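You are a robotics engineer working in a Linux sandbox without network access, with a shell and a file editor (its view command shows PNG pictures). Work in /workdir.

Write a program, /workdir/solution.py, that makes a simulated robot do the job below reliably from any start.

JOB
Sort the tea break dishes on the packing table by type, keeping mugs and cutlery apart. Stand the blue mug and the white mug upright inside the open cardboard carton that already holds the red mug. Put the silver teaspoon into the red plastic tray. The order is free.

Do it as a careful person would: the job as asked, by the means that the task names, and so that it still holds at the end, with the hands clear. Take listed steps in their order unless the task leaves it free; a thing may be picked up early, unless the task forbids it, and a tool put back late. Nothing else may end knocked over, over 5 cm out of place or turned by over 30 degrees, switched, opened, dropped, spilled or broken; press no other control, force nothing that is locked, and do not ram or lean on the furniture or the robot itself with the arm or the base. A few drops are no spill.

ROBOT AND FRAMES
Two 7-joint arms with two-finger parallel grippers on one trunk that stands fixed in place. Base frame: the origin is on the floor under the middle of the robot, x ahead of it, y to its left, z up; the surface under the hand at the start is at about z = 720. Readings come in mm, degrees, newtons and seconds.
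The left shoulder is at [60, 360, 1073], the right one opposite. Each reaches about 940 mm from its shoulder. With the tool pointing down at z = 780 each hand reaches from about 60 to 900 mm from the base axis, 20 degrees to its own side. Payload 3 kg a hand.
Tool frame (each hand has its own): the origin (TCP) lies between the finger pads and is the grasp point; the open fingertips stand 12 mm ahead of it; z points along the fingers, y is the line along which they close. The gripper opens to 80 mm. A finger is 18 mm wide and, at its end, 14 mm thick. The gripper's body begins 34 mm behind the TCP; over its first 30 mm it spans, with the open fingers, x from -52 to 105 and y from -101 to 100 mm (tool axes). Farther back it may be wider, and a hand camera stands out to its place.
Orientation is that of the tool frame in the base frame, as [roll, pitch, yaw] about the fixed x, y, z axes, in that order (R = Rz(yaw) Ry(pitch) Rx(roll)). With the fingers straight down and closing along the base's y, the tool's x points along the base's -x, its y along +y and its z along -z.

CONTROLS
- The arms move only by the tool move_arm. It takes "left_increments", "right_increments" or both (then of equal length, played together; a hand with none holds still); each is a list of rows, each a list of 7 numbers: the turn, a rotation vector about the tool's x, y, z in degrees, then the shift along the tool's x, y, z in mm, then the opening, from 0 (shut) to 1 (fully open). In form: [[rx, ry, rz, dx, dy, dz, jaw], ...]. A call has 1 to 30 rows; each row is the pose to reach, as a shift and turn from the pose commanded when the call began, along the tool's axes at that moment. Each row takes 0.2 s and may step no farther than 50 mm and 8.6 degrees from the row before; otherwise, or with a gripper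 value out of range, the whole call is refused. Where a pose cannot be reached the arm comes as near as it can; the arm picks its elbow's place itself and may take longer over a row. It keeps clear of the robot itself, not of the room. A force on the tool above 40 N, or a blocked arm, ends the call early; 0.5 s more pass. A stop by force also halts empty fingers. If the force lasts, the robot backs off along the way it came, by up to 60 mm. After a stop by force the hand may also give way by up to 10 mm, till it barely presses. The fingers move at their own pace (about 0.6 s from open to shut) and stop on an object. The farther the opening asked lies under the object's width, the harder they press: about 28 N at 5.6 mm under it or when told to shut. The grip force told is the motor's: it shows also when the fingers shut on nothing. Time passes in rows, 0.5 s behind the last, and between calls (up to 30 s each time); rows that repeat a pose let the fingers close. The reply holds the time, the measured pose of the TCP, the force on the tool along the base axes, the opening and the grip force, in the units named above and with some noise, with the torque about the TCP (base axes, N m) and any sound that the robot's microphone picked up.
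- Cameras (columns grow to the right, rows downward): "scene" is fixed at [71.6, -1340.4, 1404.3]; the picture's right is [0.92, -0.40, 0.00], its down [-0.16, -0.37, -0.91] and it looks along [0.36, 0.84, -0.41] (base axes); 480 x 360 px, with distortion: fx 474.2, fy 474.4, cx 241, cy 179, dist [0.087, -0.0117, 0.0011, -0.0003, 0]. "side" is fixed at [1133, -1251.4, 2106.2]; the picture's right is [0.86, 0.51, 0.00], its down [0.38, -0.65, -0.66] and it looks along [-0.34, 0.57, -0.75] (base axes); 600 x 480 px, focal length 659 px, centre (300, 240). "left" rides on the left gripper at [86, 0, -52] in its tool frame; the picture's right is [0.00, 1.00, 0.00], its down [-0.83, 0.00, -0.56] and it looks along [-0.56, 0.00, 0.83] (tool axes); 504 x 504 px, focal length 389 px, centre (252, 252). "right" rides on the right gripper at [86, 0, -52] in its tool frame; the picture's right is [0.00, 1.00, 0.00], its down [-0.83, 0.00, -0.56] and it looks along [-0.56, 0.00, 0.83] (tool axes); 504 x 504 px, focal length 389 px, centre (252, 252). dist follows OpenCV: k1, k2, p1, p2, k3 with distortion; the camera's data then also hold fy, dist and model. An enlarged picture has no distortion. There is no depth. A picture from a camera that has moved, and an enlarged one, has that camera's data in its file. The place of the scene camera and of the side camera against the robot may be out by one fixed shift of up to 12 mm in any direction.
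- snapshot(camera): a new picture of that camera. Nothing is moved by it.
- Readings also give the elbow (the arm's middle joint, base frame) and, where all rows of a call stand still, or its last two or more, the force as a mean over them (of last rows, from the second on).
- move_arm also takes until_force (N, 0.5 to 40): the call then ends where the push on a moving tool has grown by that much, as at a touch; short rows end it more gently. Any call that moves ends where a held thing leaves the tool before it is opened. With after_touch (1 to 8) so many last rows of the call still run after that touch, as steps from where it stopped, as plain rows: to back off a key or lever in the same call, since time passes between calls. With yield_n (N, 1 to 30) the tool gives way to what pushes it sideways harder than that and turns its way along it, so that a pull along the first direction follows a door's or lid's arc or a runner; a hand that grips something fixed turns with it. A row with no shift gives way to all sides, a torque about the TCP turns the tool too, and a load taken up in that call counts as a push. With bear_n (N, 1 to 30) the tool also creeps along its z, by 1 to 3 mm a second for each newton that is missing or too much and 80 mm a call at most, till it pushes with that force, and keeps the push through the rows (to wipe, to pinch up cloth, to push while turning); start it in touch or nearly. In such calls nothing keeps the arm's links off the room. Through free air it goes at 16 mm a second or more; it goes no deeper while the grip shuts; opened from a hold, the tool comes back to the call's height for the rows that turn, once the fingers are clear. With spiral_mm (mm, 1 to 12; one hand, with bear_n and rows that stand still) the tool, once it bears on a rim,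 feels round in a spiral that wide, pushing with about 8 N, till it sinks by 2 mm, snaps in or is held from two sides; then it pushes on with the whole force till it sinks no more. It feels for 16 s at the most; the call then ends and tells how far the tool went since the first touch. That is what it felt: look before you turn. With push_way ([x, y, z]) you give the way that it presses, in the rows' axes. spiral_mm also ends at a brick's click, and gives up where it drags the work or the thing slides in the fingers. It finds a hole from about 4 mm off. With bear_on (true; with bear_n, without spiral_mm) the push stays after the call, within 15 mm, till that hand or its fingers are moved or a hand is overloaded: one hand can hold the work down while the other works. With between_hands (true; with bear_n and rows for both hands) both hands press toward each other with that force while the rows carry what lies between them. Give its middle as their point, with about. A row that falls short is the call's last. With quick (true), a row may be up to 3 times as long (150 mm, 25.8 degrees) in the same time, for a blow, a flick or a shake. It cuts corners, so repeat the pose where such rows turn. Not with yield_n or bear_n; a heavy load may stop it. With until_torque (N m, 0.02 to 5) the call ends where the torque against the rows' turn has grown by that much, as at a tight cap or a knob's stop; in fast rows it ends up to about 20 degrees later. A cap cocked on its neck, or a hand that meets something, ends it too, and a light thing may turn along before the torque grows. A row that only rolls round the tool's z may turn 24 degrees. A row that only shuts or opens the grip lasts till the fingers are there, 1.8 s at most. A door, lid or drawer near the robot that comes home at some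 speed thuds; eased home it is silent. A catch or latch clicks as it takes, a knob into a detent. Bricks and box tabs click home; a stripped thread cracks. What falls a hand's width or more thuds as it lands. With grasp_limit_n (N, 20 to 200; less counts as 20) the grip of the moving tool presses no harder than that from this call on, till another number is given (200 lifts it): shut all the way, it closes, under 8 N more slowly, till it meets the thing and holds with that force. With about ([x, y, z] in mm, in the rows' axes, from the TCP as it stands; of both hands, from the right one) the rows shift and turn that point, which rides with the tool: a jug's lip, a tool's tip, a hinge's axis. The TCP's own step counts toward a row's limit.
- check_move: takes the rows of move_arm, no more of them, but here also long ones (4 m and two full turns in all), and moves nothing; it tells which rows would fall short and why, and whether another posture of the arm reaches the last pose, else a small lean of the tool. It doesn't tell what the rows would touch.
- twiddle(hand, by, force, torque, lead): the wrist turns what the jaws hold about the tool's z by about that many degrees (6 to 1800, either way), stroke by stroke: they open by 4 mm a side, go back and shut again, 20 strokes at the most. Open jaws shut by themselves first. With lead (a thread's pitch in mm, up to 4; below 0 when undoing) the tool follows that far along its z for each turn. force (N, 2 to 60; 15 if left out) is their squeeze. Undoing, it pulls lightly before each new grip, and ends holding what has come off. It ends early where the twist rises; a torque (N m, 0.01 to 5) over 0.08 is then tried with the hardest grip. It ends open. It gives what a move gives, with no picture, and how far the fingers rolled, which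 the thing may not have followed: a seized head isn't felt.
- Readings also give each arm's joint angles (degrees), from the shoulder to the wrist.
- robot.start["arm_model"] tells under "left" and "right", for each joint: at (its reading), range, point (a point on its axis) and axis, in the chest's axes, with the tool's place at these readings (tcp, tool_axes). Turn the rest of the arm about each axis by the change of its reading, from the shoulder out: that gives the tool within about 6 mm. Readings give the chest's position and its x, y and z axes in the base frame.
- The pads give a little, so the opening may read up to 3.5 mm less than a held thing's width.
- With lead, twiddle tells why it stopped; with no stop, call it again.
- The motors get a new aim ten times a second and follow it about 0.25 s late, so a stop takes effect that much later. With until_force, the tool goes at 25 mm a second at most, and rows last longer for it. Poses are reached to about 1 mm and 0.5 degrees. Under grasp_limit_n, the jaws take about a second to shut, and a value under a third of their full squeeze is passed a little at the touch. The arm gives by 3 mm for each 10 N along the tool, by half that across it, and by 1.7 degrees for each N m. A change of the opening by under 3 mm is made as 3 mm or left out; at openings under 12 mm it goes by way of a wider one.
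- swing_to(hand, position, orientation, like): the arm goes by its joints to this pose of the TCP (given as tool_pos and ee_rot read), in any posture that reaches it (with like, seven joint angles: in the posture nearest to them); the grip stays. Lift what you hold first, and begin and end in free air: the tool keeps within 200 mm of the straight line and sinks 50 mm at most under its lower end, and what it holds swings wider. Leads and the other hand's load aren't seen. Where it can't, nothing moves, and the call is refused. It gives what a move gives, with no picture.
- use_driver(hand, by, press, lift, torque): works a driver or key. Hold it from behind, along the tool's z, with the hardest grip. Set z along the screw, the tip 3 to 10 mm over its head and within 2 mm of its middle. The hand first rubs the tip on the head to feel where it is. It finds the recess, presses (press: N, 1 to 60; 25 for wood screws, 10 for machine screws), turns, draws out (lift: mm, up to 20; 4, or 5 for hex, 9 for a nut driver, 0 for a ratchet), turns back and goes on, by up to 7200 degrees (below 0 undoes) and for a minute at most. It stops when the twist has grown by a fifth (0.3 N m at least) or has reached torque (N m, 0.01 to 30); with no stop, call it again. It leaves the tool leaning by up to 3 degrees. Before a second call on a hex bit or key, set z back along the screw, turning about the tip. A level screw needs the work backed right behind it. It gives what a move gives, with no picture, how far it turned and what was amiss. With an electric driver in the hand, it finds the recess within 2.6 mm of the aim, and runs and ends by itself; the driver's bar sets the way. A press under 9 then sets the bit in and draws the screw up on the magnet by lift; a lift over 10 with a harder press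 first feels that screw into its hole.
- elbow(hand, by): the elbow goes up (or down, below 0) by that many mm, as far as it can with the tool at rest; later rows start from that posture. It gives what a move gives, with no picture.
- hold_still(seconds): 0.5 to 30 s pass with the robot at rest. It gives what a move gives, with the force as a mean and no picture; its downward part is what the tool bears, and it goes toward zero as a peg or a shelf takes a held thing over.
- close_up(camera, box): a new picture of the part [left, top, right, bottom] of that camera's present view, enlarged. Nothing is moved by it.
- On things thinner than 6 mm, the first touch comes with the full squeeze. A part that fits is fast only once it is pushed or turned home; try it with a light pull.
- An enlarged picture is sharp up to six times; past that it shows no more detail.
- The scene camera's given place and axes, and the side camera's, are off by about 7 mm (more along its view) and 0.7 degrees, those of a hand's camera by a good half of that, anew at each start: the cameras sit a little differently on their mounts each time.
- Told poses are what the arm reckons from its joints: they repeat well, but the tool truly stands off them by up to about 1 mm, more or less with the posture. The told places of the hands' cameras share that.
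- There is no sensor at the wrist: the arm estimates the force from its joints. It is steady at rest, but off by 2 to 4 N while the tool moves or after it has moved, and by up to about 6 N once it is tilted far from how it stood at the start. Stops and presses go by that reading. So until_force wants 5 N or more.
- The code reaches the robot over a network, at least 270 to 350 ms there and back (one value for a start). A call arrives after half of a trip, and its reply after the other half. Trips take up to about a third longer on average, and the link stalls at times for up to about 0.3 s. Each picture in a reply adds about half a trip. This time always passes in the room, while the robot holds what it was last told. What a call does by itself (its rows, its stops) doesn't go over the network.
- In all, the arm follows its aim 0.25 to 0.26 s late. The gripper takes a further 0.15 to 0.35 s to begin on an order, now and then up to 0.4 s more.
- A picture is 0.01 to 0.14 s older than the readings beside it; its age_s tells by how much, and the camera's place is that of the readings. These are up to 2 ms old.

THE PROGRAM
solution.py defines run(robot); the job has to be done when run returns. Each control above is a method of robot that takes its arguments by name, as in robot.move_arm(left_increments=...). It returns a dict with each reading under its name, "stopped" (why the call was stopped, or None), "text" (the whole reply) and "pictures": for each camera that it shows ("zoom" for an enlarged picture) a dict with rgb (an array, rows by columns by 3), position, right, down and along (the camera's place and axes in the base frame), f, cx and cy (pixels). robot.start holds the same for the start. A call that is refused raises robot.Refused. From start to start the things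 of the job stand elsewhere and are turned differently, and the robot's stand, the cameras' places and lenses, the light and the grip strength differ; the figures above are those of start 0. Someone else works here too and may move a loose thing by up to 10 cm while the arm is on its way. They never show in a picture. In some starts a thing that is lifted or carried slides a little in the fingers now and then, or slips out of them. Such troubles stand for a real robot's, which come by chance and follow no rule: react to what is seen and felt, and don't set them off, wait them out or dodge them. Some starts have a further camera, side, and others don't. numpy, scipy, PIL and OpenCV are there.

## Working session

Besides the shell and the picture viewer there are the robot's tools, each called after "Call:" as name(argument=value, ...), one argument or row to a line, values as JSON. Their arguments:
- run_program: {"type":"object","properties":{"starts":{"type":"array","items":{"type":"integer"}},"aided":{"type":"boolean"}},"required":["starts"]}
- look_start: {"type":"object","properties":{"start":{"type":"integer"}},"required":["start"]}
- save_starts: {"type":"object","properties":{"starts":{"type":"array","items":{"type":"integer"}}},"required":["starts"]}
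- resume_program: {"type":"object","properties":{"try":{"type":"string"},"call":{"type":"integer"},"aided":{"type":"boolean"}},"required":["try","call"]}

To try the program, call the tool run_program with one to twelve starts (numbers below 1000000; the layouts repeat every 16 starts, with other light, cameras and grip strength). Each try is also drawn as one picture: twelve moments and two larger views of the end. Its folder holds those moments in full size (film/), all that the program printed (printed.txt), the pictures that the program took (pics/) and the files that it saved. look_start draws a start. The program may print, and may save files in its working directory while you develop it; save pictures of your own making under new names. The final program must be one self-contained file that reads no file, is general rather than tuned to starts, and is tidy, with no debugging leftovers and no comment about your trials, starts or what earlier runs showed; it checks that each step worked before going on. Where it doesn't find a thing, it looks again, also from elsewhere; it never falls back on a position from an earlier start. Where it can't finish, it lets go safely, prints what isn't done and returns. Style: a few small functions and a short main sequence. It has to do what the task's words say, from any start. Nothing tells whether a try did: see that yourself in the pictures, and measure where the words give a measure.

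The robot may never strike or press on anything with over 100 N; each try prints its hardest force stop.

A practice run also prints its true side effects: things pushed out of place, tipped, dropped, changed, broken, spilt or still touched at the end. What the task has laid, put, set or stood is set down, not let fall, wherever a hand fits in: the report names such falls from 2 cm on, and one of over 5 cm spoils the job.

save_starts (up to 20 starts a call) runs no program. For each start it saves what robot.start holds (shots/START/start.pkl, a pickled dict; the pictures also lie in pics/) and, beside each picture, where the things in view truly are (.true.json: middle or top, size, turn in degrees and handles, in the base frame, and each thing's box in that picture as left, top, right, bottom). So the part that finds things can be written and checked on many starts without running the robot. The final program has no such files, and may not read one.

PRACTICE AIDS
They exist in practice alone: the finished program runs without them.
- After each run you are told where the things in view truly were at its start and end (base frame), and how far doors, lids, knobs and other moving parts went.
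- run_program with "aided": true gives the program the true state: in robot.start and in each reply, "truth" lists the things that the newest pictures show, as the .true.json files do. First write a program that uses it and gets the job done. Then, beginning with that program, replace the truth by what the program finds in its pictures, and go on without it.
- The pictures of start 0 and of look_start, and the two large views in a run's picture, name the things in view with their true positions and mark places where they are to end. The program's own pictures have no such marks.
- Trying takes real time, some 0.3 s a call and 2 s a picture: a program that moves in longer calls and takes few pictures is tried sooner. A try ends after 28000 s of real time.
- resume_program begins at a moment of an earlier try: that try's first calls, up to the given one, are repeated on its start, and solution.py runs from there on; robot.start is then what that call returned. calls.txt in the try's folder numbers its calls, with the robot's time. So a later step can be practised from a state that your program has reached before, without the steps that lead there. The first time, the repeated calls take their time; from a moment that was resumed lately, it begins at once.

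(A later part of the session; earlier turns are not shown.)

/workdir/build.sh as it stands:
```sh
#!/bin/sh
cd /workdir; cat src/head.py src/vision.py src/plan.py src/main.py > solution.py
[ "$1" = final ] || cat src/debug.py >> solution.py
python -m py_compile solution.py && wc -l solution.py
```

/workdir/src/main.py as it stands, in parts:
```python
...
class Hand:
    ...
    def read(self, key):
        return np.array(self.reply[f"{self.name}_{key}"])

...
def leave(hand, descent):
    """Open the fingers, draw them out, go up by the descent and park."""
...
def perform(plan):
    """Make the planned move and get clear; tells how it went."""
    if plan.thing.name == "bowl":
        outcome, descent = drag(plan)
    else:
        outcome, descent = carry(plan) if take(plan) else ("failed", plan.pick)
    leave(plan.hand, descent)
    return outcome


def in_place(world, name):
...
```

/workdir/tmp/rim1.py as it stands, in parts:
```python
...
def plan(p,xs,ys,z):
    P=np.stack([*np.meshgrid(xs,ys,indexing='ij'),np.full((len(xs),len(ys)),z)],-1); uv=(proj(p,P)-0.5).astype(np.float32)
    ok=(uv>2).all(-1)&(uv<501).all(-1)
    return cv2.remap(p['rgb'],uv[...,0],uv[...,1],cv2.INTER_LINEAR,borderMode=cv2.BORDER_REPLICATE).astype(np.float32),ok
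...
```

```bash
cd /workdir; cat src/plan.py
```

```text
# ---------------------------------------------------------------- planning
# A tool pose is x, y, z, yaw, pitch, roll; with the three angles at zero the fingers point down and close along y.

SAFE_HEIGHT = TABLE + 420   # what hangs from a tool at this height passes over the flaps
NEAR = 60.0                 # the last stretch of a descent
SKIM = 20.0                 # how high a load is carried where nothing is in its way
RUN_UP = 300.0              # how far from its place in the tray the spoon rises to pass the wall
OPENING = 40.0
ANY_TILT = np.radians(range(-60, 61, 10))
SLIGHT_TILT = ANY_TILT[5:8]  # these let the fingers deep enough into a mug to carry it high
SWIVELS = np.radians([20, -40, 80])
SIDESTEPS = np.r_[[[0, 0, 0]], 40 * CIRCLE[::4], 85 * CIRCLE[2::4]]  # ways out from under a flap
FOREARM = [(-10, 0, 55), (40, 0, 55), (82, 0, 52), (90, -55, 38), (85, -105, 36), (65, -150, 44),
           (30, -190, 54), (0, -235, 60), (0, -290, 62), (0, -345, 64)]  # aside, along, radius: from the wrist
FINGERS = [(0, side * (OPENING / 2 + y), z, r) for side in (1, -1) for y, z, r in ((7, 2, 10), (12, -12, 11), (15, -26, 12))]
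GRIPPER = ([(0, y, z, r) for z, r in ((-54, 20), (-80, 23)) for y in np.linspace(-82, 82, 9)]    # body
           + [(0, 0, z, 50) for z in (-130, -170, -210, -250)]                                    # wrist
           + [(18, -66, -130, 25), (-18, -66, -130, 25), (0, 92, -105, 14), (0, 65, -112, 12)]    # its bump and cable
           + [(90, 0, -60, 24), (55, 0, -82, 12), (-38, 0, -57, 19), (-38, 0, -78, 19)])          # camera and box


def tool_axes(poses):
    return Rotation.from_euler("ZYX", poses[..., 3:]).as_matrix() * (-1, 1, -1)


def wrap(angle):
    return (angle + np.pi) % (2 * np.pi) - np.pi


class Arm:
    """The kinematics and the bulk of an arm, for many postures at once."""

    def __init__(self, start, hand):
        model, chest = start["arm_model"][hand], np.array(start["chest position"])
        self.hand, self.sign = hand, 1 if hand == "right" else -1
        self.rest, self.limits = np.radians(model["at"]), np.radians(model["range"]).T
        self.limits[0, [3, 5]] = np.radians([25, -20])  # the elbow stays short of straight, the wrist hardly folds back
        self.points, self.axes = np.array(model["point"]) + chest, np.array(model["axis"])
        self.tool = np.array(model["tcp"]) + chest, np.array(model["tool_axes"]).T
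        self.gripper = np.array(GRIPPER + FINGERS) * (1, self.sign, 1, 1)

    def forward(self, joints):
        """The tool's position and axes, and a point and an axis for each joint."""
        turn, shift, points, axes = np.eye(3)[None], np.zeros((len(joints), 3)), [], []
        for angle, point, axis in zip((joints - self.rest).T, self.points, self.axes):
            points.append(turn @ point + shift)
            turn = turn @ Rotation.from_rotvec(np.outer(angle, axis)).as_matrix()
            shift = points[-1] - turn @ point
            axes.append(turn @ axis)
        return turn @ self.tool[0] + shift, turn @ self.tool[1], np.stack(points, 1), np.stack(axes, 1)

    def track(self, joints, poses, rounds=2):
        """Move to the poses by the least joint motion, as the robot does."""
        for _ in range(rounds):
            position, turn, points, axes = self.forward(joints)
            slopes = np.dstack([np.cross(axes, position[:, None] - points) / 1000, axes])
            error = np.c_[(poses[:, :3] - position) / 1000, Rotation.from_matrix(tool_axes(poses) @ turn.mT).as_rotvec()]
            change = (slopes @ np.linalg.solve(slopes.mT @ slopes + 1e-4 * np.eye(6), error[..., None]))[..., 0]
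            joints = joints + change / np.maximum(1, np.abs(change).max(1, keepdims=True) / 0.4)
        return joints

    def posture(self, poses, swivel=SWIVELS[0]):
        """Joint angles for the poses, with the elbow up and swung aside by about that much."""
        bearing = np.arctan2(*(poses[:, :2] - self.points[0, :2]).T[::-1])
        joints = np.tile(np.radians([0.0, 20, 0, 110, 0, 60, 0]), (len(poses), 1))
        joints[:, 0], joints[:, 2] = self.sign * bearing - 0.9 * swivel, swivel
        joints[:, 6] = wrap(self.sign * (bearing - poses[:, 3]) + np.pi / 4) - np.pi / 4
        return self.track(joints, poses, 12)

    def balls(self, joints, load):
        """Balls (x, y, z, radius) that fill the arm, its gripper and the load, which is in the tool's frame."""
        position, turn, points, axes = self.forward(joints)
        links = [(points[:, 4] + self.sign * (aside * axes[:, 5] + along * axes[:, 4]), r) for aside, along, r in FOREARM]
        links += [(points[:, 3] + aside * axes[:, 3], 65) for aside in (-55, 0, 55)]
        links += [((points[:, 4] + position - 207 * turn[:, :, 2]) / 2, 52)]
        held = np.concatenate([np.broadcast_to(b, (len(joints), *np.shape(b)[-2:])) for b in (self.gripper, load)], 1)
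        held[..., :3] = position[:, None] + held[..., :3] @ turn.mT
        return np.concatenate([np.stack([np.c_[c, np.full(len(c), r)] for c, r in links], 1), held], 1)


def blocks_of(thing):
    """The thing as blocks: the pose of the middle, the half sizes and a radius added round the sides."""
    if thing.name == "spoon":
        return [(thing.pose @ frame((0, 0, 6)), (58, 0, 6), 14)]
    if not thing.size:
        return [(thing.pose @ frame((0, 0, MUG_HEIGHT / 2)), (0, 0, MUG_HEIGHT / 2), MUG_RADIUS),
                (thing.pose @ frame((55, 0, 55)), (16, 0, 34), 6)]
    length, width, height = thing.size
    blocks = []
    for side in range(4):
        out, wall = (width, length) if side % 2 else (length, width)
        pose = thing.pose @ frame(yaw=side * np.pi / 2) @ frame((out / 2 - 3, 0, height / 2))
        blocks.append((pose, (3, wall / 2, height / 2), 0))
    flap = min(length, width) / 4
    return blocks + [(pose @ frame((flap, 0, 0)), (flap, hinge / 2, 3), 0) for pose, hinge in flap_frames(thing)]


def balls_of(thing):
    """Balls that fill a mug or the spoon, or that mark the spot where the spoon's bowl is pressed."""
    if thing.name == "bowl":
        balls = np.array([(0, 0, 7, 6.0)])
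    elif thing.name == "spoon":
        balls = np.array([(x, 0, 7, 14 if x < -30 else 6) for x in (-57, -40, -20, 0, 20, 35, 50, 65)], float)
    else:
        balls = np.array([(*26 * c[:2], z, 13) for c in CIRCLE[::3] for z in (10, 80)]
                         + [(0, 0, 48, MUG_RADIUS), (66, 0, 40, 11), (66, 0, 70, 11)])
    return np.c_[transform(thing.pose, balls[:, :3]), balls[:, 3]]


class Room:
    """What an arm has to keep clear of."""

    def __init__(self, things):
        robot = [(frame((60, y, 950)), (0, 0, 220), 110) for y in (-360, 360)] + [(frame((0, 0, 700)), (200, 520, 40), 0)]
        poses, halves, radii = zip(*robot, *[block for thing in things for block in blocks_of(thing)])
        self.inverse = np.linalg.inv(poses).astype(np.float32)
        self.halves, self.radii = np.float32(halves), np.float32(radii)

    def gaps(self, balls):
        """For each set of balls, its least distance from each block."""
        balls = np.float32(balls)
        x, y, z = (np.abs(balls[..., :3] @ self.inverse[:, i, :3].T + self.inverse[:, i, 3]) - self.halves[:, i]
                   for i in range(3))
        side = np.sqrt(x.clip(0) ** 2 + y.clip(0) ** 2) - self.radii
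        return (np.sqrt(side.clip(0) ** 2 + z.clip(0) ** 2) - balls[..., 3:]).min(-2)


def between(start, end, length, angle):
    """Poses after start up to end, no farther apart than that length and angle."""
    change = np.atleast_2d(end - start)
    count = max(np.linalg.norm(change[:, :3], axis=1).max() / length, np.abs(change[:, 3:]).sum(1).max() / angle)
    return [start + (end - start) * share for share in np.linspace(0, 1, int(count) + 2)[1:]]


def rehearse(arm, joints, paths, load, room):
    """What each path of poses costs in tight gaps and strained joints (infinite if it cannot be done), and its last posture."""
    poses = [paths[:, 0]] + [p for i in range(1, paths.shape[1]) for p in between(paths[:, i - 1], paths[:, i], 25, 0.2)]
    gaps, slack = np.inf, np.inf
    for pose in poses:
        joints = arm.track(joints, pose)
        balls = arm.balls(joints, load)
        body = balls[:, :-len(FINGERS) - load.shape[1]]
        to_table = body[..., 2] - body[..., 3] - FLOOR
        to_other_arm = np.linalg.norm(body[..., :2] - (80, arm.sign * 380), axis=2) - body[..., 3] - 120
        gaps = np.minimum(gaps, np.c_[room.gaps(balls), to_table.min(1), to_other_arm.min(1)])
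        reached = np.linalg.norm(arm.forward(joints)[0] - pose[:, :3], axis=1) < 2
        margin = np.degrees(np.minimum(joints - arm.limits[0], arm.limits[1] - joints)) - 8
        slack = np.minimum(slack, np.where(reached, margin.min(1), -1))
    cost = 100 * np.exp(-gaps.clip(0) / 8).sum(1) + 20 * np.exp(-slack.clip(0) / 8)
    return np.where((gaps.min(1) > 4) & (slack > 0), cost, np.inf), joints


def cheapest(costs, count):
    order = np.argsort(costs)[:count]
    return order[np.isfinite(costs[order])]


def descents(poses, ups, hover):
    """For each pose the paths that come down to it by a high, a hovering and a near pose, and what they cost."""
    paths = np.tile(poses[:, None, None, None], (1, 2, len(SIDESTEPS), 4, 1))
    paths[..., :3] += np.reshape(ups, (-1, 1, 1, 1, 3)) * np.array([[hover], [hover], [NEAR], [0]])
    paths[..., :2, :3] += SIDESTEPS[:, None]
    paths[..., 0, 2] = SAFE_HEIGHT
    paths[:, 1, :, 0, 4:] = 0
    towards_edge = (-SIDESTEPS[:, 0]).clip(0)
    costs = (np.linalg.norm(SIDESTEPS, axis=1) + towards_edge) / 5 + 15 * np.abs(paths[..., 0, 4] - paths[..., 1, 4])
    return paths.reshape(-1, 4, 6), costs.reshape(len(poses), -1)


def grasps(thing, tilts):
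    """Tool poses that pinch a mug's wall or the spoon's handle, or press its bowl, and how little each is liked."""
    poses, costs = [], []
    if thing.name == "bowl":
        for aside, yaw, pitch in product((0, -9, 9), np.radians(range(0, 360, 30)), tilts):
            poses.append([*transform(thing.pose, (0, aside, 14 + 5 * abs(pitch))), yaw, pitch, 0])
            costs.append(40 * abs(pitch) + 4 * abs(aside))
    elif thing.name == "spoon":
        for along, turn, pitch, askew in product((0, 15, 30, 45), (0, np.pi), tilts, (0, -0.35, 0.35, -0.7, 0.7)):
            poses.append([*transform(thing.pose, (along, 0, 13 + 5 * abs(pitch))), thing.yaw + turn + askew, pitch, 0])
            costs.append(40 * abs(pitch) + 150 * abs(askew) + (along - 20) ** 2 / 25)
    else:
        for angle, turn, pitch in product(np.radians(range(60, 301, 15)), (-np.pi / 2, np.pi / 2), tilts):
            point = (MUG_RADIUS - 2) * heading(angle) + (0, 0, MUG_HEIGHT - 29 + 27 * abs(pitch))
            poses.append([*transform(thing.pose, point), thing.yaw + angle + turn, pitch, 0])
            costs.append(60 * abs(pitch) + 3 * abs(np.sin(angle)))
    return np.array(poses), np.array(costs)


def pinched(thing, grasp):
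    """The thing once the fingers have shut on it, which turns the spoon into line with them."""
    if thing.name != "spoon":
        return thing
    turn = wrap(2 * (grasp[3] - thing.yaw)) / 2
    return replace(thing, place=transform(frame(grasp[:3], turn), thing.place - grasp[:3]), yaw=thing.yaw + turn)


def load_of(thing, grasp):
    """The gripped thing's balls in the tool's frame."""
    balls = balls_of(pinched(thing, grasp))
    return np.c_[(balls[:, :3] - grasp[:3]) @ tool_axes(grasp), balls[:, 3]]


def plan_picks(arm, thing, room, tilts, tried):
    """The two cheapest ways to pick the thing up, shunning grips already tried: cost, descent, and the postures at its ends."""
    poses, dislike = grasps(thing, tilts)
    for pose in tried:
        dislike += 100 * (np.linalg.norm(np.c_[poses[:, :3] - pose[:3], 100 * wrap(poses[:, 3:] - pose[3:])], axis=1) < 30)
    loads = np.array([load_of(thing, pose) for pose in poses] * len(SWIVELS)) - (0, 0, 0, 6)
    joints = np.concatenate([arm.posture(poses, swivel) for swivel in SWIVELS])
    poses, dislike = np.tile(poses, (len(SWIVELS), 1)), np.add.outer(60 * np.abs(SWIVELS - SWIVELS[0]), dislike).ravel()
    keep = cheapest(dislike + rehearse(arm, joints, poses[:, None], loads, room)[0], 20)
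    if not len(keep):
        return []
    paths, costs = descents(poses[keep], -tool_axes(poses[keep])[:, :, 2], 110)
    joints, loads = (np.repeat(values[keep], costs.shape[1], 0) for values in (joints, loads))
    risks, tops = rehearse(arm, joints, paths[:, ::-1], loads, room)
    costs += dislike[keep, None] + risks.reshape(costs.shape)
    best = [i * costs.shape[1] + costs[i].argmin() for i in cheapest(costs.min(1), 2)]
    return [(costs.flat[i], paths[i], tops[i], joints[i]) for i in best]


def ways_across(pick, drops, style):
    """The poses that a load passes between the pick and each drop: over the flaps, just off the table, or so and over a wall."""
    picks = np.broadcast_to(pick, drops.shape)
    if style == "high":
        return np.concatenate([picks[:, 2::-1], drops[:, :2]], 1)
    start, end = (poses[:, 3] + (0, 0, SKIM, 0, 0, 0) for poses in (picks, drops))
    if style == "skim":
        return np.stack([start, end], 1)
    foot = end + (start - end) * (RUN_UP / np.linalg.norm((start - end)[:, :2], axis=1, keepdims=True)).clip(0, 1)
    return np.stack([start, foot, np.c_[foot[:, :2], drops[:, 1, 2], foot[:, 3:]], drops[:, 1]], 1)


def plan_carry(arm, joints, pick, thing, spots, room, style):
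    """The cheapest way to one of the spots for the picked thing: cost, the poses on the way, and the descent there."""
    grasp, load = pick[-1], load_of(thing, pick[-1])[None]
    turns = wrap((spots[:, 3:4] + np.radians(range(0, 360, 15))).ravel() - grasp[3])
    spots, poses = np.repeat(spots, 24, 0), np.tile(grasp, (len(turns), 1))
    poses[:, :3] = spots[:, :3] + Rotation.from_euler("z", turns[:, None]).apply(grasp[:3] - pinched(thing, grasp).place)
    poses[:, 3] += turns
    dislike = spots[:, 4] + np.abs(turns)
    keep = cheapest(dislike + rehearse(arm, arm.posture(poses), poses[:, None], load, room)[0], 16)
    if not len(keep):
        return np.inf, None, None
    drops, costs = descents(poses[keep], (0, 0, 1), 200 if style == "high" else 105)
    ways = ways_across(pick, drops, style)
    whole = np.concatenate([ways[:, 2 * (style == "high"):], drops[:, ::-1]], 1)
    costs += dislike[keep, None] + rehearse(arm, np.tile(joints, (len(whole), 1)), whole, load, room)[0].reshape(costs.shape)
    return costs.min(), ways[costs.argmin()], drops[costs.argmin()]


def spots_in(box, company):
    """Places on the floor of a carton or the tray: x, y, z, the yaw of its sides, and a cost that grows away from company."""
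    x, y = (np.linspace(-1, 1, 2 * int(r / step) + 1) * r for r, step in
            [(s / 2 - 70, 30) if box.name == "carton" else (24, 24) for s in box.size[:2]])
    places = transform(box.pose, list(product(x, y, [FLOOR - TABLE])))
    return np.c_[places, np.full(len(places), box.yaw), 0.05 * np.linalg.norm(places - company.place, axis=1)]


def spots_between(thing, boxes, room):
    """Open places on the table between the thing and the boxes, to lay it down on and take it anew."""
    corners = np.concatenate([transform(box.pose, box_corners(box.size)[::2]) for box in boxes])
    places = np.concatenate([thing.place + share * (corners - thing.place) for share in (0.2, 0.35, 0.5, 0.65)])
    places = places[[not any(box.contains(place) for box in boxes) for place in places]]
    columns = np.c_[places, np.zeros(len(places))][:, None] + np.outer(range(50, 350, 50), (0, 0, 1, 0))
    return np.c_[places, np.zeros(len(places)), 200 * np.exp(-room.gaps(columns).min(1) / 50)]


@dataclass
class Plan:
    cost: float
    thing: Thing
    hand: object
    joints: np.ndarray  # at the top of the pick
    pick: np.ndarray    # the high, the hovering, the near and the gripping pose
    way: np.ndarray     # the poses that the load is carried through
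    drop: np.ndarray    # like pick, for setting it down


def options_for(world, name, room, relays):
    """The ways to try: what is handled, the spots for it, the style of the carry, the tool's tilts and a penalty."""
    thing, box = world[name], world[GOALS[name]]
    if box.contains(thing.place):
        return [(thing, spots_in(box, thing), "skim", ANY_TILT, 0)]
    open_spots = spots_between(thing, [world[key] for key in ("tray", "carton") if key in world], room)
    relay = (thing, open_spots, "skim", ANY_TILT, 70 * (1 + relays))
    if name != "spoon":
        return [(thing, spots_in(box, world["red"]), "high", SLIGHT_TILT, 0), relay]
    bowl = Thing("bowl", transform(thing.pose, (-47, 0, 0)), thing.yaw)
    return [(thing, spots_in(box, box), "low", ANY_TILT, 0), relay,
            (bowl, open_spots, "skim", ANY_TILT, 200), (thing, spots_in(box, box), "high", ANY_TILT, 350)]


def plan_move(hands, world, name, history):
    """The best way to bring a thing to its place, or to open table if it cannot get there in one go."""
    tried = [plan.pick[-1] for plan, outcome in history if outcome in ("failed", "dragged")]
    relays = sum(plan.thing.name == name and outcome == "placed" for plan, outcome in history)
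    room, best = Room([thing for key, thing in world.items() if key != name]), Plan(np.inf, *[None] * 6)
    for (thing, spots, style, tilts, penalty), hand in product(options_for(world, name, room, relays), hands):
        for cost, pick, top, bottom in plan_picks(hand.arm, thing, room, tilts, tried) if penalty < best.cost else []:
            if penalty + cost < best.cost:
                extra, way, drop = plan_carry(hand.arm, top if style == "high" else bottom, pick, thing, spots, room, style)
                if penalty + cost + extra < best.cost:
                    best = Plan(penalty + cost + extra, thing, hand, top, pick, way, drop)
    return best if best.hand else None
```

```bash
cd /workdir; cat src/vision.py; cat src/debug.py
```

```text
# ---------------------------------------------------------------- seeing

COLOURS = {"brown": (32, 12, 0.33), "red": (0, 18, 0.45), "blue": (224, 25, 0.25)}  # hue, range, saturation
CIRCLE = heading(np.radians(np.arange(0, 360, 15)))
PAD_TIPS = np.array([0.0, 32.7, 102.2])  # the middle between the open fingertips, in the camera's axes


@dataclass
class Thing:
    """Something that lies at a place, with its handle or its long side towards yaw."""
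    name: str
    place: np.ndarray
    yaw: float
    size: tuple = ()
    flaps: tuple = ()

    @property
    def pose(self):
        return frame(self.place, self.yaw)

    def contains(self, points):
        local = transform(np.linalg.inv(self.pose), points)
        return np.all(np.abs(local[..., :2]) < np.array(self.size[:2]) / 2, -1)


def calibrate(pictures):
    """A hand camera's colour cast and mounting error, from pictures with its fingers open."""
    colours = np.concatenate([p["rgb"][::4, ::4].reshape(-1, 3) for p in pictures]) + 1.0
    grey = colours[(colours.min(1) > 0.7 * colours.max(1)) & (colours.max(1) < 250)]
    white = np.median(grey[grey.sum(1) > np.median(grey.sum(1))], 0)
    brightest = ndimage.gaussian_filter(np.max([p["rgb"].max(2) for p in pictures], 0).astype(float), 0.8)
    inner, tip = [], []
    for corner in (brightest[300:, :180], brightest[300:, :-181:-1]):
        dark = corner < 0.6 * np.percentile(corner, 5) + 0.4 * np.median(corner[:25])
        labels, _ = ndimage.label(ndimage.binary_opening(dark, np.ones((5, 5))))
        pad = labels == 1 + np.argmax(np.bincount(labels.ravel(), minlength=2)[1:])
        inner.append(len(pad.T) - np.argmax(pad.any(0)[::-1]))
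        tip.append(300 + np.median(np.argmax(pad, 0)[max(inner[-1] - 32, 0):inner[-1] - 14]))
    first, (left, right) = pictures[0], (inner[0], brightest.shape[1] - inner[1])
    tips = np.array([(left + right) / 2 - first["cx"], np.mean(tip) - first["cy"], first["f"]]) * 80 / (right - left)
    error = PAD_TIPS - tips
    return white, error if np.linalg.norm(error) < 20 else np.zeros(3)


class View:
    """A hand camera's picture with its colours and its place set right."""

    def __init__(self, picture, white, mount_error, opening=80):
        self.axes = np.array([picture["right"], picture["down"], picture["along"]])
        self.position = picture["position"] + mount_error @ self.axes
        self.f, self.centre = picture["f"], np.array([picture["cx"], picture["cy"]]) - 0.5
        self.rgb = (picture["rgb"] / white).astype(np.float32)
        self.valid = np.ones(self.rgb.shape[:2], np.float32)
        self.valid[335:] = np.abs(np.arange(self.valid.shape[1]) - self.centre[0]) < 1.4 * opening  # between the fingers
        hue, saturation, _ = cv2.split(cv2.cvtColor(cv2.GaussianBlur(self.rgb, (0, 0), 0.7), cv2.COLOR_RGB2HSV))
        self.masks = {name: ((np.abs((hue - middle + 180) % 360 - 180) < spread) & (saturation > least)).astype(np.float32)
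                      for name, (middle, spread, least) in COLOURS.items()}

    def pixels(self, points):
        local = (points - self.position) @ self.axes.T
        return self.centre + self.f * local[..., :2] / np.maximum(local[..., 2:], 1)

    def sample(self, image, points):
        """The image's values at a 2-d array of points in the room, zero outside the picture."""
        return cv2.remap(image, self.pixels(points).astype(np.float32), None, cv2.INTER_LINEAR)

    def sees(self, points):
        return self.sample(self.valid, points) > 0.99

    def outline(self, faces):
        """The pixels that these convex sets of points cover."""
        canvas = np.zeros_like(self.valid)
        for face in faces:
            corners = np.round(self.pixels(face).clip(-5000, 5000) * 16).astype(np.int32)
            cv2.fillConvexPoly(canvas, cv2.convexHull(corners), 1, shift=4)
        return canvas


def grid(area, z, step):
    x, y = np.meshgrid(np.arange(*area[0], step), np.arange(*area[1], step), indexing="ij")
    return np.dstack([x, y, np.full(x.shape, z)]).astype(float)


def around(place, reach):
    return [(c - reach, c + reach + 0.1) for c in place[:2]]


def peak(scores):
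    return np.unravel_index(np.argmax(scores), scores.shape)


def colour_map(views, colour, points):
    """From 1 where every view shows the colour to -1 where none does; 0 where none sees the point."""
    seen = np.array([view.sees(points) for view in views])
    votes = np.array([2 * view.sample(view.masks[colour], points) - 1 for view in views])
    return ((votes * seen).sum(0) / np.maximum(seen.sum(0), 1)).astype(np.float32)


def box_corners(size):
    return np.array(list(product((-0.5, 0.5), (-0.5, 0.5), (0, 1)))) * size


def flap_frames(carton):
    """For each flap its hinge (x runs along the flap, y along the hinge) and the hinge's length."""
    length, width, height = carton.size
    for side, slope in enumerate(carton.flaps):
        out, hinge = (width, length) if side % 2 else (length, width)
        yield carton.pose @ frame(yaw=side * np.pi / 2) @ frame((out / 2, 0, height), pitch=-slope), hinge


def faces(thing):
    """A mug, a tray or a carton as convex sets of points."""
    if thing.name == "carton":
        sheet = np.array(list(product((0, 0.5), (-0.5, 0.5), (0,))))
        return [transform(thing.pose, box_corners(thing.size))] + [
            transform(pose, sheet * (min(thing.size[:2]), hinge - 12, 0)) for pose, hinge in flap_frames(thing)]
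    if thing.name == "tray":
        lip = box_corners(np.subtract(thing.size, (30, 30, 0)))[1::2, None] + 15 * CIRCLE
        return [transform(thing.pose, np.concatenate([*lip, *lip * (0.95, 0.95, 0)]))]
    body = np.concatenate([MUG_RADIUS * CIRCLE + (0, 0, z) for z in (0, MUG_HEIGHT)])
    return [transform(thing.pose, body), transform(thing.pose, box_corners((40, 14, 66)) + (58, 0, 22))]


def fit_outline(build, values, steps, views, colour, shrink):
    """Adjust the values till the outline of build(values) matches the colour in all views."""
    def small(image):
        return cv2.resize(image, None, fx=1 / shrink, fy=1 / shrink, interpolation=cv2.INTER_AREA)

    def misfit(trial, blur):
        shape = faces(build(trial))
        return np.concatenate([cv2.GaussianBlur((small(view.outline(shape)) - mask) * valid, (0, 0), blur).ravel()
                               for view, (mask, valid) in zip(views, targets)])

    targets = [(small(view.masks[colour]), small(view.valid)) for view in views]
    for blur in (3, 3, 3, 3, 2, 2, 2, 2, 1, 1, 1, 1):
        step = np.array(steps) * blur
        slopes = np.array([misfit(values + d, blur) - misfit(values - d, blur) for d in np.diag(step)]) / 2
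        change = np.linalg.solve(slopes @ slopes.T + np.eye(len(step)), slopes @ misfit(values, blur))
        values = values - step * change.clip(-3, 3)
    return build(values)


def best_match(evidence, points, thing):
    """Where and how turned the thing's plan covers most evidence: x, y, yaw and the share covered."""
    step, best = points[1, 0, 0] - points[0, 0, 0], (-np.inf,)
    for yaw in np.radians(np.arange(0, 180, 6)):
        plan = np.zeros((81, 81), np.float32)
        for face in faces(replace(thing, place=np.zeros(3), yaw=yaw)):
            cv2.fillConvexPoly(plan, cv2.convexHull(np.round(face[:, 1::-1] / step + 40).astype(np.int32)), 1)
        score = cv2.filter2D(evidence, -1, plan / plan.sum(), borderType=cv2.BORDER_CONSTANT)
        best = max(best, (score.max(), *points[peak(score)][:2], yaw))
    return np.array(best[1:]), best[0]


def find_cartons(views):
    def build(v):
        return Thing("carton", np.array([*v[:2], TABLE]), v[2], tuple(v[3:6]), tuple(v[6:]))

    points = grid(((100, 1500), (-1100, 1100)), TABLE + 190, 12)
    evidence, cartons = colour_map(views, "brown", points), []
    shape = np.r_[CARTON_SIZE, [0.6] * 4]
    while len(cartons) < 3:
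        start, share = best_match(evidence, points, build(np.r_[0, 0, 0, shape]))
        if share < 0.12:
            break
        steps = [4, 4, 0.015, 6, 6, 6] + [0.06] * 4
        cartons.append(fit_outline(build, np.r_[start, shape], steps, views, "brown", 3))
        evidence[np.linalg.norm(points[..., :2] - start[:2], axis=2) < 400] = -1
    return cartons


def find_tray(views, area=WORK_AREA):
    def build(v):
        return Thing("tray", np.array([*v[:2], TABLE]), v[2], TRAY_SIZE)

    points = grid(area, TABLE + TRAY_SIZE[2], 6)
    start, share = best_match(colour_map(views, "red", points), points, build(np.zeros(3)))
    return fit_outline(build, start, [3, 3, 0.02], views, "red", 2) if share > 0.4 else None


def rim_scores(view, points):
    """For each point, how clearly it is the middle of a mug's bright rim (0 to 1)."""
    step = points[1, 0, 0] - points[0, 0, 0]
    light = np.log(view.sample(view.rgb, points).mean(2) + 0.05)
    slopes = np.array([ndimage.gaussian_filter(light, 1.2 / step, order=o) / step for o in ((1, 0), (0, 1))])
    slopes *= ndimage.binary_erosion(view.sees(points), iterations=3) / (np.hypot(*slopes) + 0.01)
    offsets = np.mgrid[-30:31, -30:31] * step
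    radius = np.hypot(*offsets) + 1e-6
    ring = np.exp(-(radius - MUG_RADIUS + 5) ** 2 / 2) - np.exp(-(radius - MUG_RADIUS) ** 2 / 2)
    kernels = offsets / radius * ring / np.abs(ring).sum()
    return sum(cv2.filter2D(s, -1, k, borderType=cv2.BORDER_CONSTANT) for s, k in zip(slopes, kernels))


def wall_share(view, place, colour):
    """How much of the mug's wall that faces the camera has this colour."""
    wall = place + MUG_RADIUS * CIRCLE[:, None] + np.outer(np.arange(25, 85, 10), (0, 0, 1))
    facing = (CIRCLE @ (view.position - place) - MUG_RADIUS).clip(0)[:, None] * view.sees(wall)
    return (view.sample(view.masks[colour], wall) * facing).sum() / (facing.sum() + 1)


def handle_scores(view, place, colour):
    """For every third degree, how an arch there stands out from what lies beside it, and how much of it shows the colour."""
    angles, arch = np.radians(np.arange(0, 360, 3)), np.radians(np.arange(20, 80, 5))
    points = place + heading(angles)[:, None] * (39 + 33 * np.cos(arch))[:, None] + np.outer(57 + 30 * np.sin(arch), (0, 0, 1))
    aside = 10 * heading(angles + np.pi / 2)[:, None]
    image = 7 * np.log(view.rgb.mean(2) + 0.05) if colour == "white" else view.masks[colour]
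    on, left, right = (view.sample(image, points + k * aside) for k in (0, 1, -1))
    ridge = (on - np.maximum(left, right)).clip(-0.3, 1) * view.sees(points)
    beside_body = view.sample(view.valid * (1 - view.outline(faces(Thing(colour, place, 0))[:1])), points)
    tint = (on - 0.5) * beside_body * (colour != "white")
    return ndimage.gaussian_filter1d(np.mean([ridge, tint], 2), 1, mode="wrap")


def describe_mug(sightings):
    """The mug that these pairs of a view and a place show."""
    handles = {c: np.mean([handle_scores(*s, c) for s in sightings], 0) for c in ("blue", "red", "white")}
    evidence = {c: handles[c][0].max() + np.mean([wall_share(*s, c) for s in sightings]) for c in ("blue", "red")}
    colour = max(evidence, key=evidence.get) if max(evidence.values()) > 0.25 else "white"
    return Thing(colour, np.mean([place for _, place in sightings], 0), np.radians(3.0 * handles[colour].sum(0).argmax()))


def find_mugs(views):
    """The upright mugs, by colour."""
    points = grid(WORK_AREA, TABLE + MUG_HEIGHT, 1.5)
    scores, mugs = np.array([rim_scores(view, points) for view in views]), {}
    while scores.max() > 0.33:
        distance = np.linalg.norm(points - points[peak(scores)[1:]], axis=2)
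        mug = describe_mug([(view, points[peak(score)] - (0, 0, MUG_HEIGHT))
                            for view, score in zip(views, scores * (distance < 15)) if score.max() > 0.3])
        mugs.setdefault(mug.name, mug)
        scores[:, distance < 60] = 0
    return mugs


def find_rim(view, mug):
    """The mug as a close view shows it, within a hand's width of where it was; None if it is not there."""
    planes = [grid(around(mug.place, 110), mug.place[2] + MUG_HEIGHT + lift, 1.5) for lift in (-4, 0, 4)]
    scores = np.array([rim_scores(view, points) for points in planes])
    return replace(mug, place=planes[1][peak(scores)[1:]] - (0, 0, MUG_HEIGHT)) if scores.max() > 0.19 else None


def detail_map(view, points):
    """How much fine detail the view shows at each point, from 0 to 1."""
    step, image = np.linalg.norm(points[1, 0] - points[0, 0]), view.sample(view.rgb, points)
    smooth = cv2.GaussianBlur(image, (0, 0), 3.5 / step)
    detail = np.abs(cv2.GaussianBlur(image, (0, 0), 1 / step) - smooth).max(2) / (smooth.max(2) + 0.05)
    detail = cv2.GaussianBlur(detail, (0, 0), 1.5 / step)
    return detail / (detail + 0.03)


def glint_map(views, points, things):
    """Fine detail on the table and all but red in the tray, and whether any view has a free sight of the point."""
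    def uncovered(view, things):
        return view.sample(view.valid * (1 - view.outline([f for thing in things for f in faces(thing)])), points) > 0.99

    total, count, trays = 0, 0, [thing for thing in things if thing.name == "tray"]
    for view in views:
        table = uncovered(view, things)
        tray = uncovered(view, [thing for thing in things if thing.name != "tray"]) & ~table
        tray &= np.any([thing.contains(points) for thing in trays], 0)
        table, tray = ndimage.binary_erosion(table, iterations=2), ndimage.binary_erosion(tray, iterations=2)
        total += table * detail_map(view, points) + tray * (1 - view.sample(view.masks["red"], points))
        count += table | tray
    return (total / np.maximum(count, 1)).astype(np.float32), count > 0


def spoon_parts(yaw, step):
    """Masks of the parts of a teaspoon, and of the patches of bare ground round it."""
    x, y = np.mgrid[-int(100 / step):int(100 / step) + 1, -int(100 / step):int(100 / step) + 1] * step
    along, across = -x * np.cos(yaw) - y * np.sin(yaw), y * np.cos(yaw) - x * np.sin(yaw)
    bowl, shaft = np.hypot((along - 47) / 23, across / 14) < 1, (along > -70) & (along < 20)
    by_bowl = (np.abs(np.hypot((along - 47) / 38, across / 29) - 1) < 0.1) & (along > 25)
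    by_shaft, on_shaft = shaft & (np.abs(np.abs(across) - 16) < 3), shaft & (np.abs(across) < 5)
    spoon = [bowl & (across > 4), bowl & (across < -4), on_shaft & (along > -25), on_shaft & (along < -25)]
    ground = [by_bowl & (across > 12), by_bowl & (across < -12), by_bowl & (np.abs(across) < 12),
              by_shaft & (across > 0), by_shaft & (across < 0), np.hypot(along + 89, across) < 8]
    return spoon, ground


def find_spoon(views, things, step=3.0):
    """The teaspoon, its yaw pointing to the handle's end: a glinting bowl and a thin bar on plain ground."""
    points, best = grid(WORK_AREA, TABLE + 8, step), (-np.inf,)
    glint, seen = glint_map(views, points, things)
    clutter = ndimage.gaussian_filter(glint, 50 / step) / (ndimage.gaussian_filter(1.0 * seen, 50 / step) + 0.01)
    doubt = (clutter - 0.3).clip(0) * 1.5 + (points[..., 0] < TABLE_EDGE)
    glint[~seen] = 0.3
    for yaw in np.radians(range(0, 360, 6)):
        spoon, ground = (np.array([cv2.filter2D(glint, -1, part / np.float32(part.sum())) for part in parts])
                         for parts in spoon_parts(yaw, step))
        score = (spoon.min(0) + spoon.mean(0) - ground.max(0) - ground.mean(0)) / 2 - doubt
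        best = max(best, (score.max(), *points[peak(score)][:2], yaw))
    return Thing("spoon", np.array([*best[1:3], TABLE]), best[3]) if best[0] > 0.28 else None


def find_handle(view, spoon):
    """The spoon with its handle where a close view shows it; None if it is not there."""
    points = transform(spoon.pose, grid(((-20, 66), (-45, 46)), 7, 1))
    detail = detail_map(view, points) * ndimage.binary_erosion(view.sees(points), iterations=7)
    bars = ndimage.uniform_filter1d([stretch.mean(0) for stretch in np.split(detail[10:-10], 3)], 9)
    scores = (bars[:, 25:-25] - np.maximum(bars[:, 10:-40], bars[:, 40:-10])).min(0)
    return replace(spoon, place=transform(spoon.pose, (0, scores.argmax() - 20, 0))) if scores.max() > 0.15 else None


# ---- development logging
import pickle as _pk, time as _tm
_LOG = []
_F = None
def _p(*a, **k):
    global _F
    _F = _F or open('trace.txt', 'w')
    print(*a, file=_F, flush=True)
_run = run
def _short(x):
    if isinstance(x, Thing): return f"{x.name}{np.round(x.place[:2]).astype(int).tolist()}@{np.degrees(wrap(x.yaw)):.0f}"
    if isinstance(x, dict): return ' '.join(_short(v) for v in x.values())
    if isinstance(x, Plan):
        f = lambda p: np.round(np.r_[p[:3], np.degrees(p[3:])]).astype(int).tolist()
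        return f"{x.hand.name} {x.thing.name} cost {x.cost:.0f} way {len(x.way)} pick {f(x.pick[-1])} hov {f(x.pick[1])} place {f(x.drop[-1])}"
    return str(x)
def _trace(name):
    f = globals()[name]
    def g(*a, **k):
        t = _tm.time(); r = f(*a, **k); _p(f"  {name} -> {_short(r)} ({_tm.time()-t:.0f}s)", flush=True); return r
    globals()[name] = g
for _n in ('find_things', 'plan_move', 'find_rim', 'find_handle', 'take', 'set_down', 'find_spoon', 'perform'):
    if _n in globals(): _trace(_n)
class _Spy:
    def __init__(s, robot): s.r, s.start, s.Refused, s.n = robot, robot.start, robot.Refused, 0
    def __getattr__(s, name):
        def call(**k):
            s.n += 1
            try: r = getattr(s.r, name)(**k)
            except s.Refused as e:
                _p(s.n, name, 'REFUSED', e); raise
            _LOG.append((s.n, name, k, r))
            if name != 'snapshot':
                h = k.get('hand') or ('left' if 'left_increments' in k else 'right')
                _p(s.n, name[:5], h[0], r['t'], r[h+'_tool_pos'], 'w', r[h+'_grip_width'], r[h+'_gripper_force'], 'F', r[h+'_force'], (r['stopped'] or '')[:75], *[l[:150] for l in r['text'].split('\n') if 'heard' in l.lower() or 'short' in l.lower()])
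            else: _p(s.n, 'snap', k['camera'])
            return r
        return call
def run(robot):
    try: _run(_Spy(robot))
    finally: _pk.dump((robot.start, _LOG), open('log.pkl', 'wb'))
```

```bash
cd /workdir; python - <<'E'
import re
p='src/main.py'; s=open(p).read()
old='''    leave(plan.hand, descent)
    return outcome
'''
new='''    leave(plan.hand, descent)
    print(f"{plan.thing.name}: {outcome}")
    return outcome
'''
assert old in s
s=s.replace(old,new); open(p,'w').write(s)
E
./build.sh; awk 'length>125' solution.py | wc -l; awk '{ if (length>m) m=length } END {print m}' solution.py; python -m pyflakes solution.py 2>/dev/null | head
```

```text
930 solution.py
10
251
```

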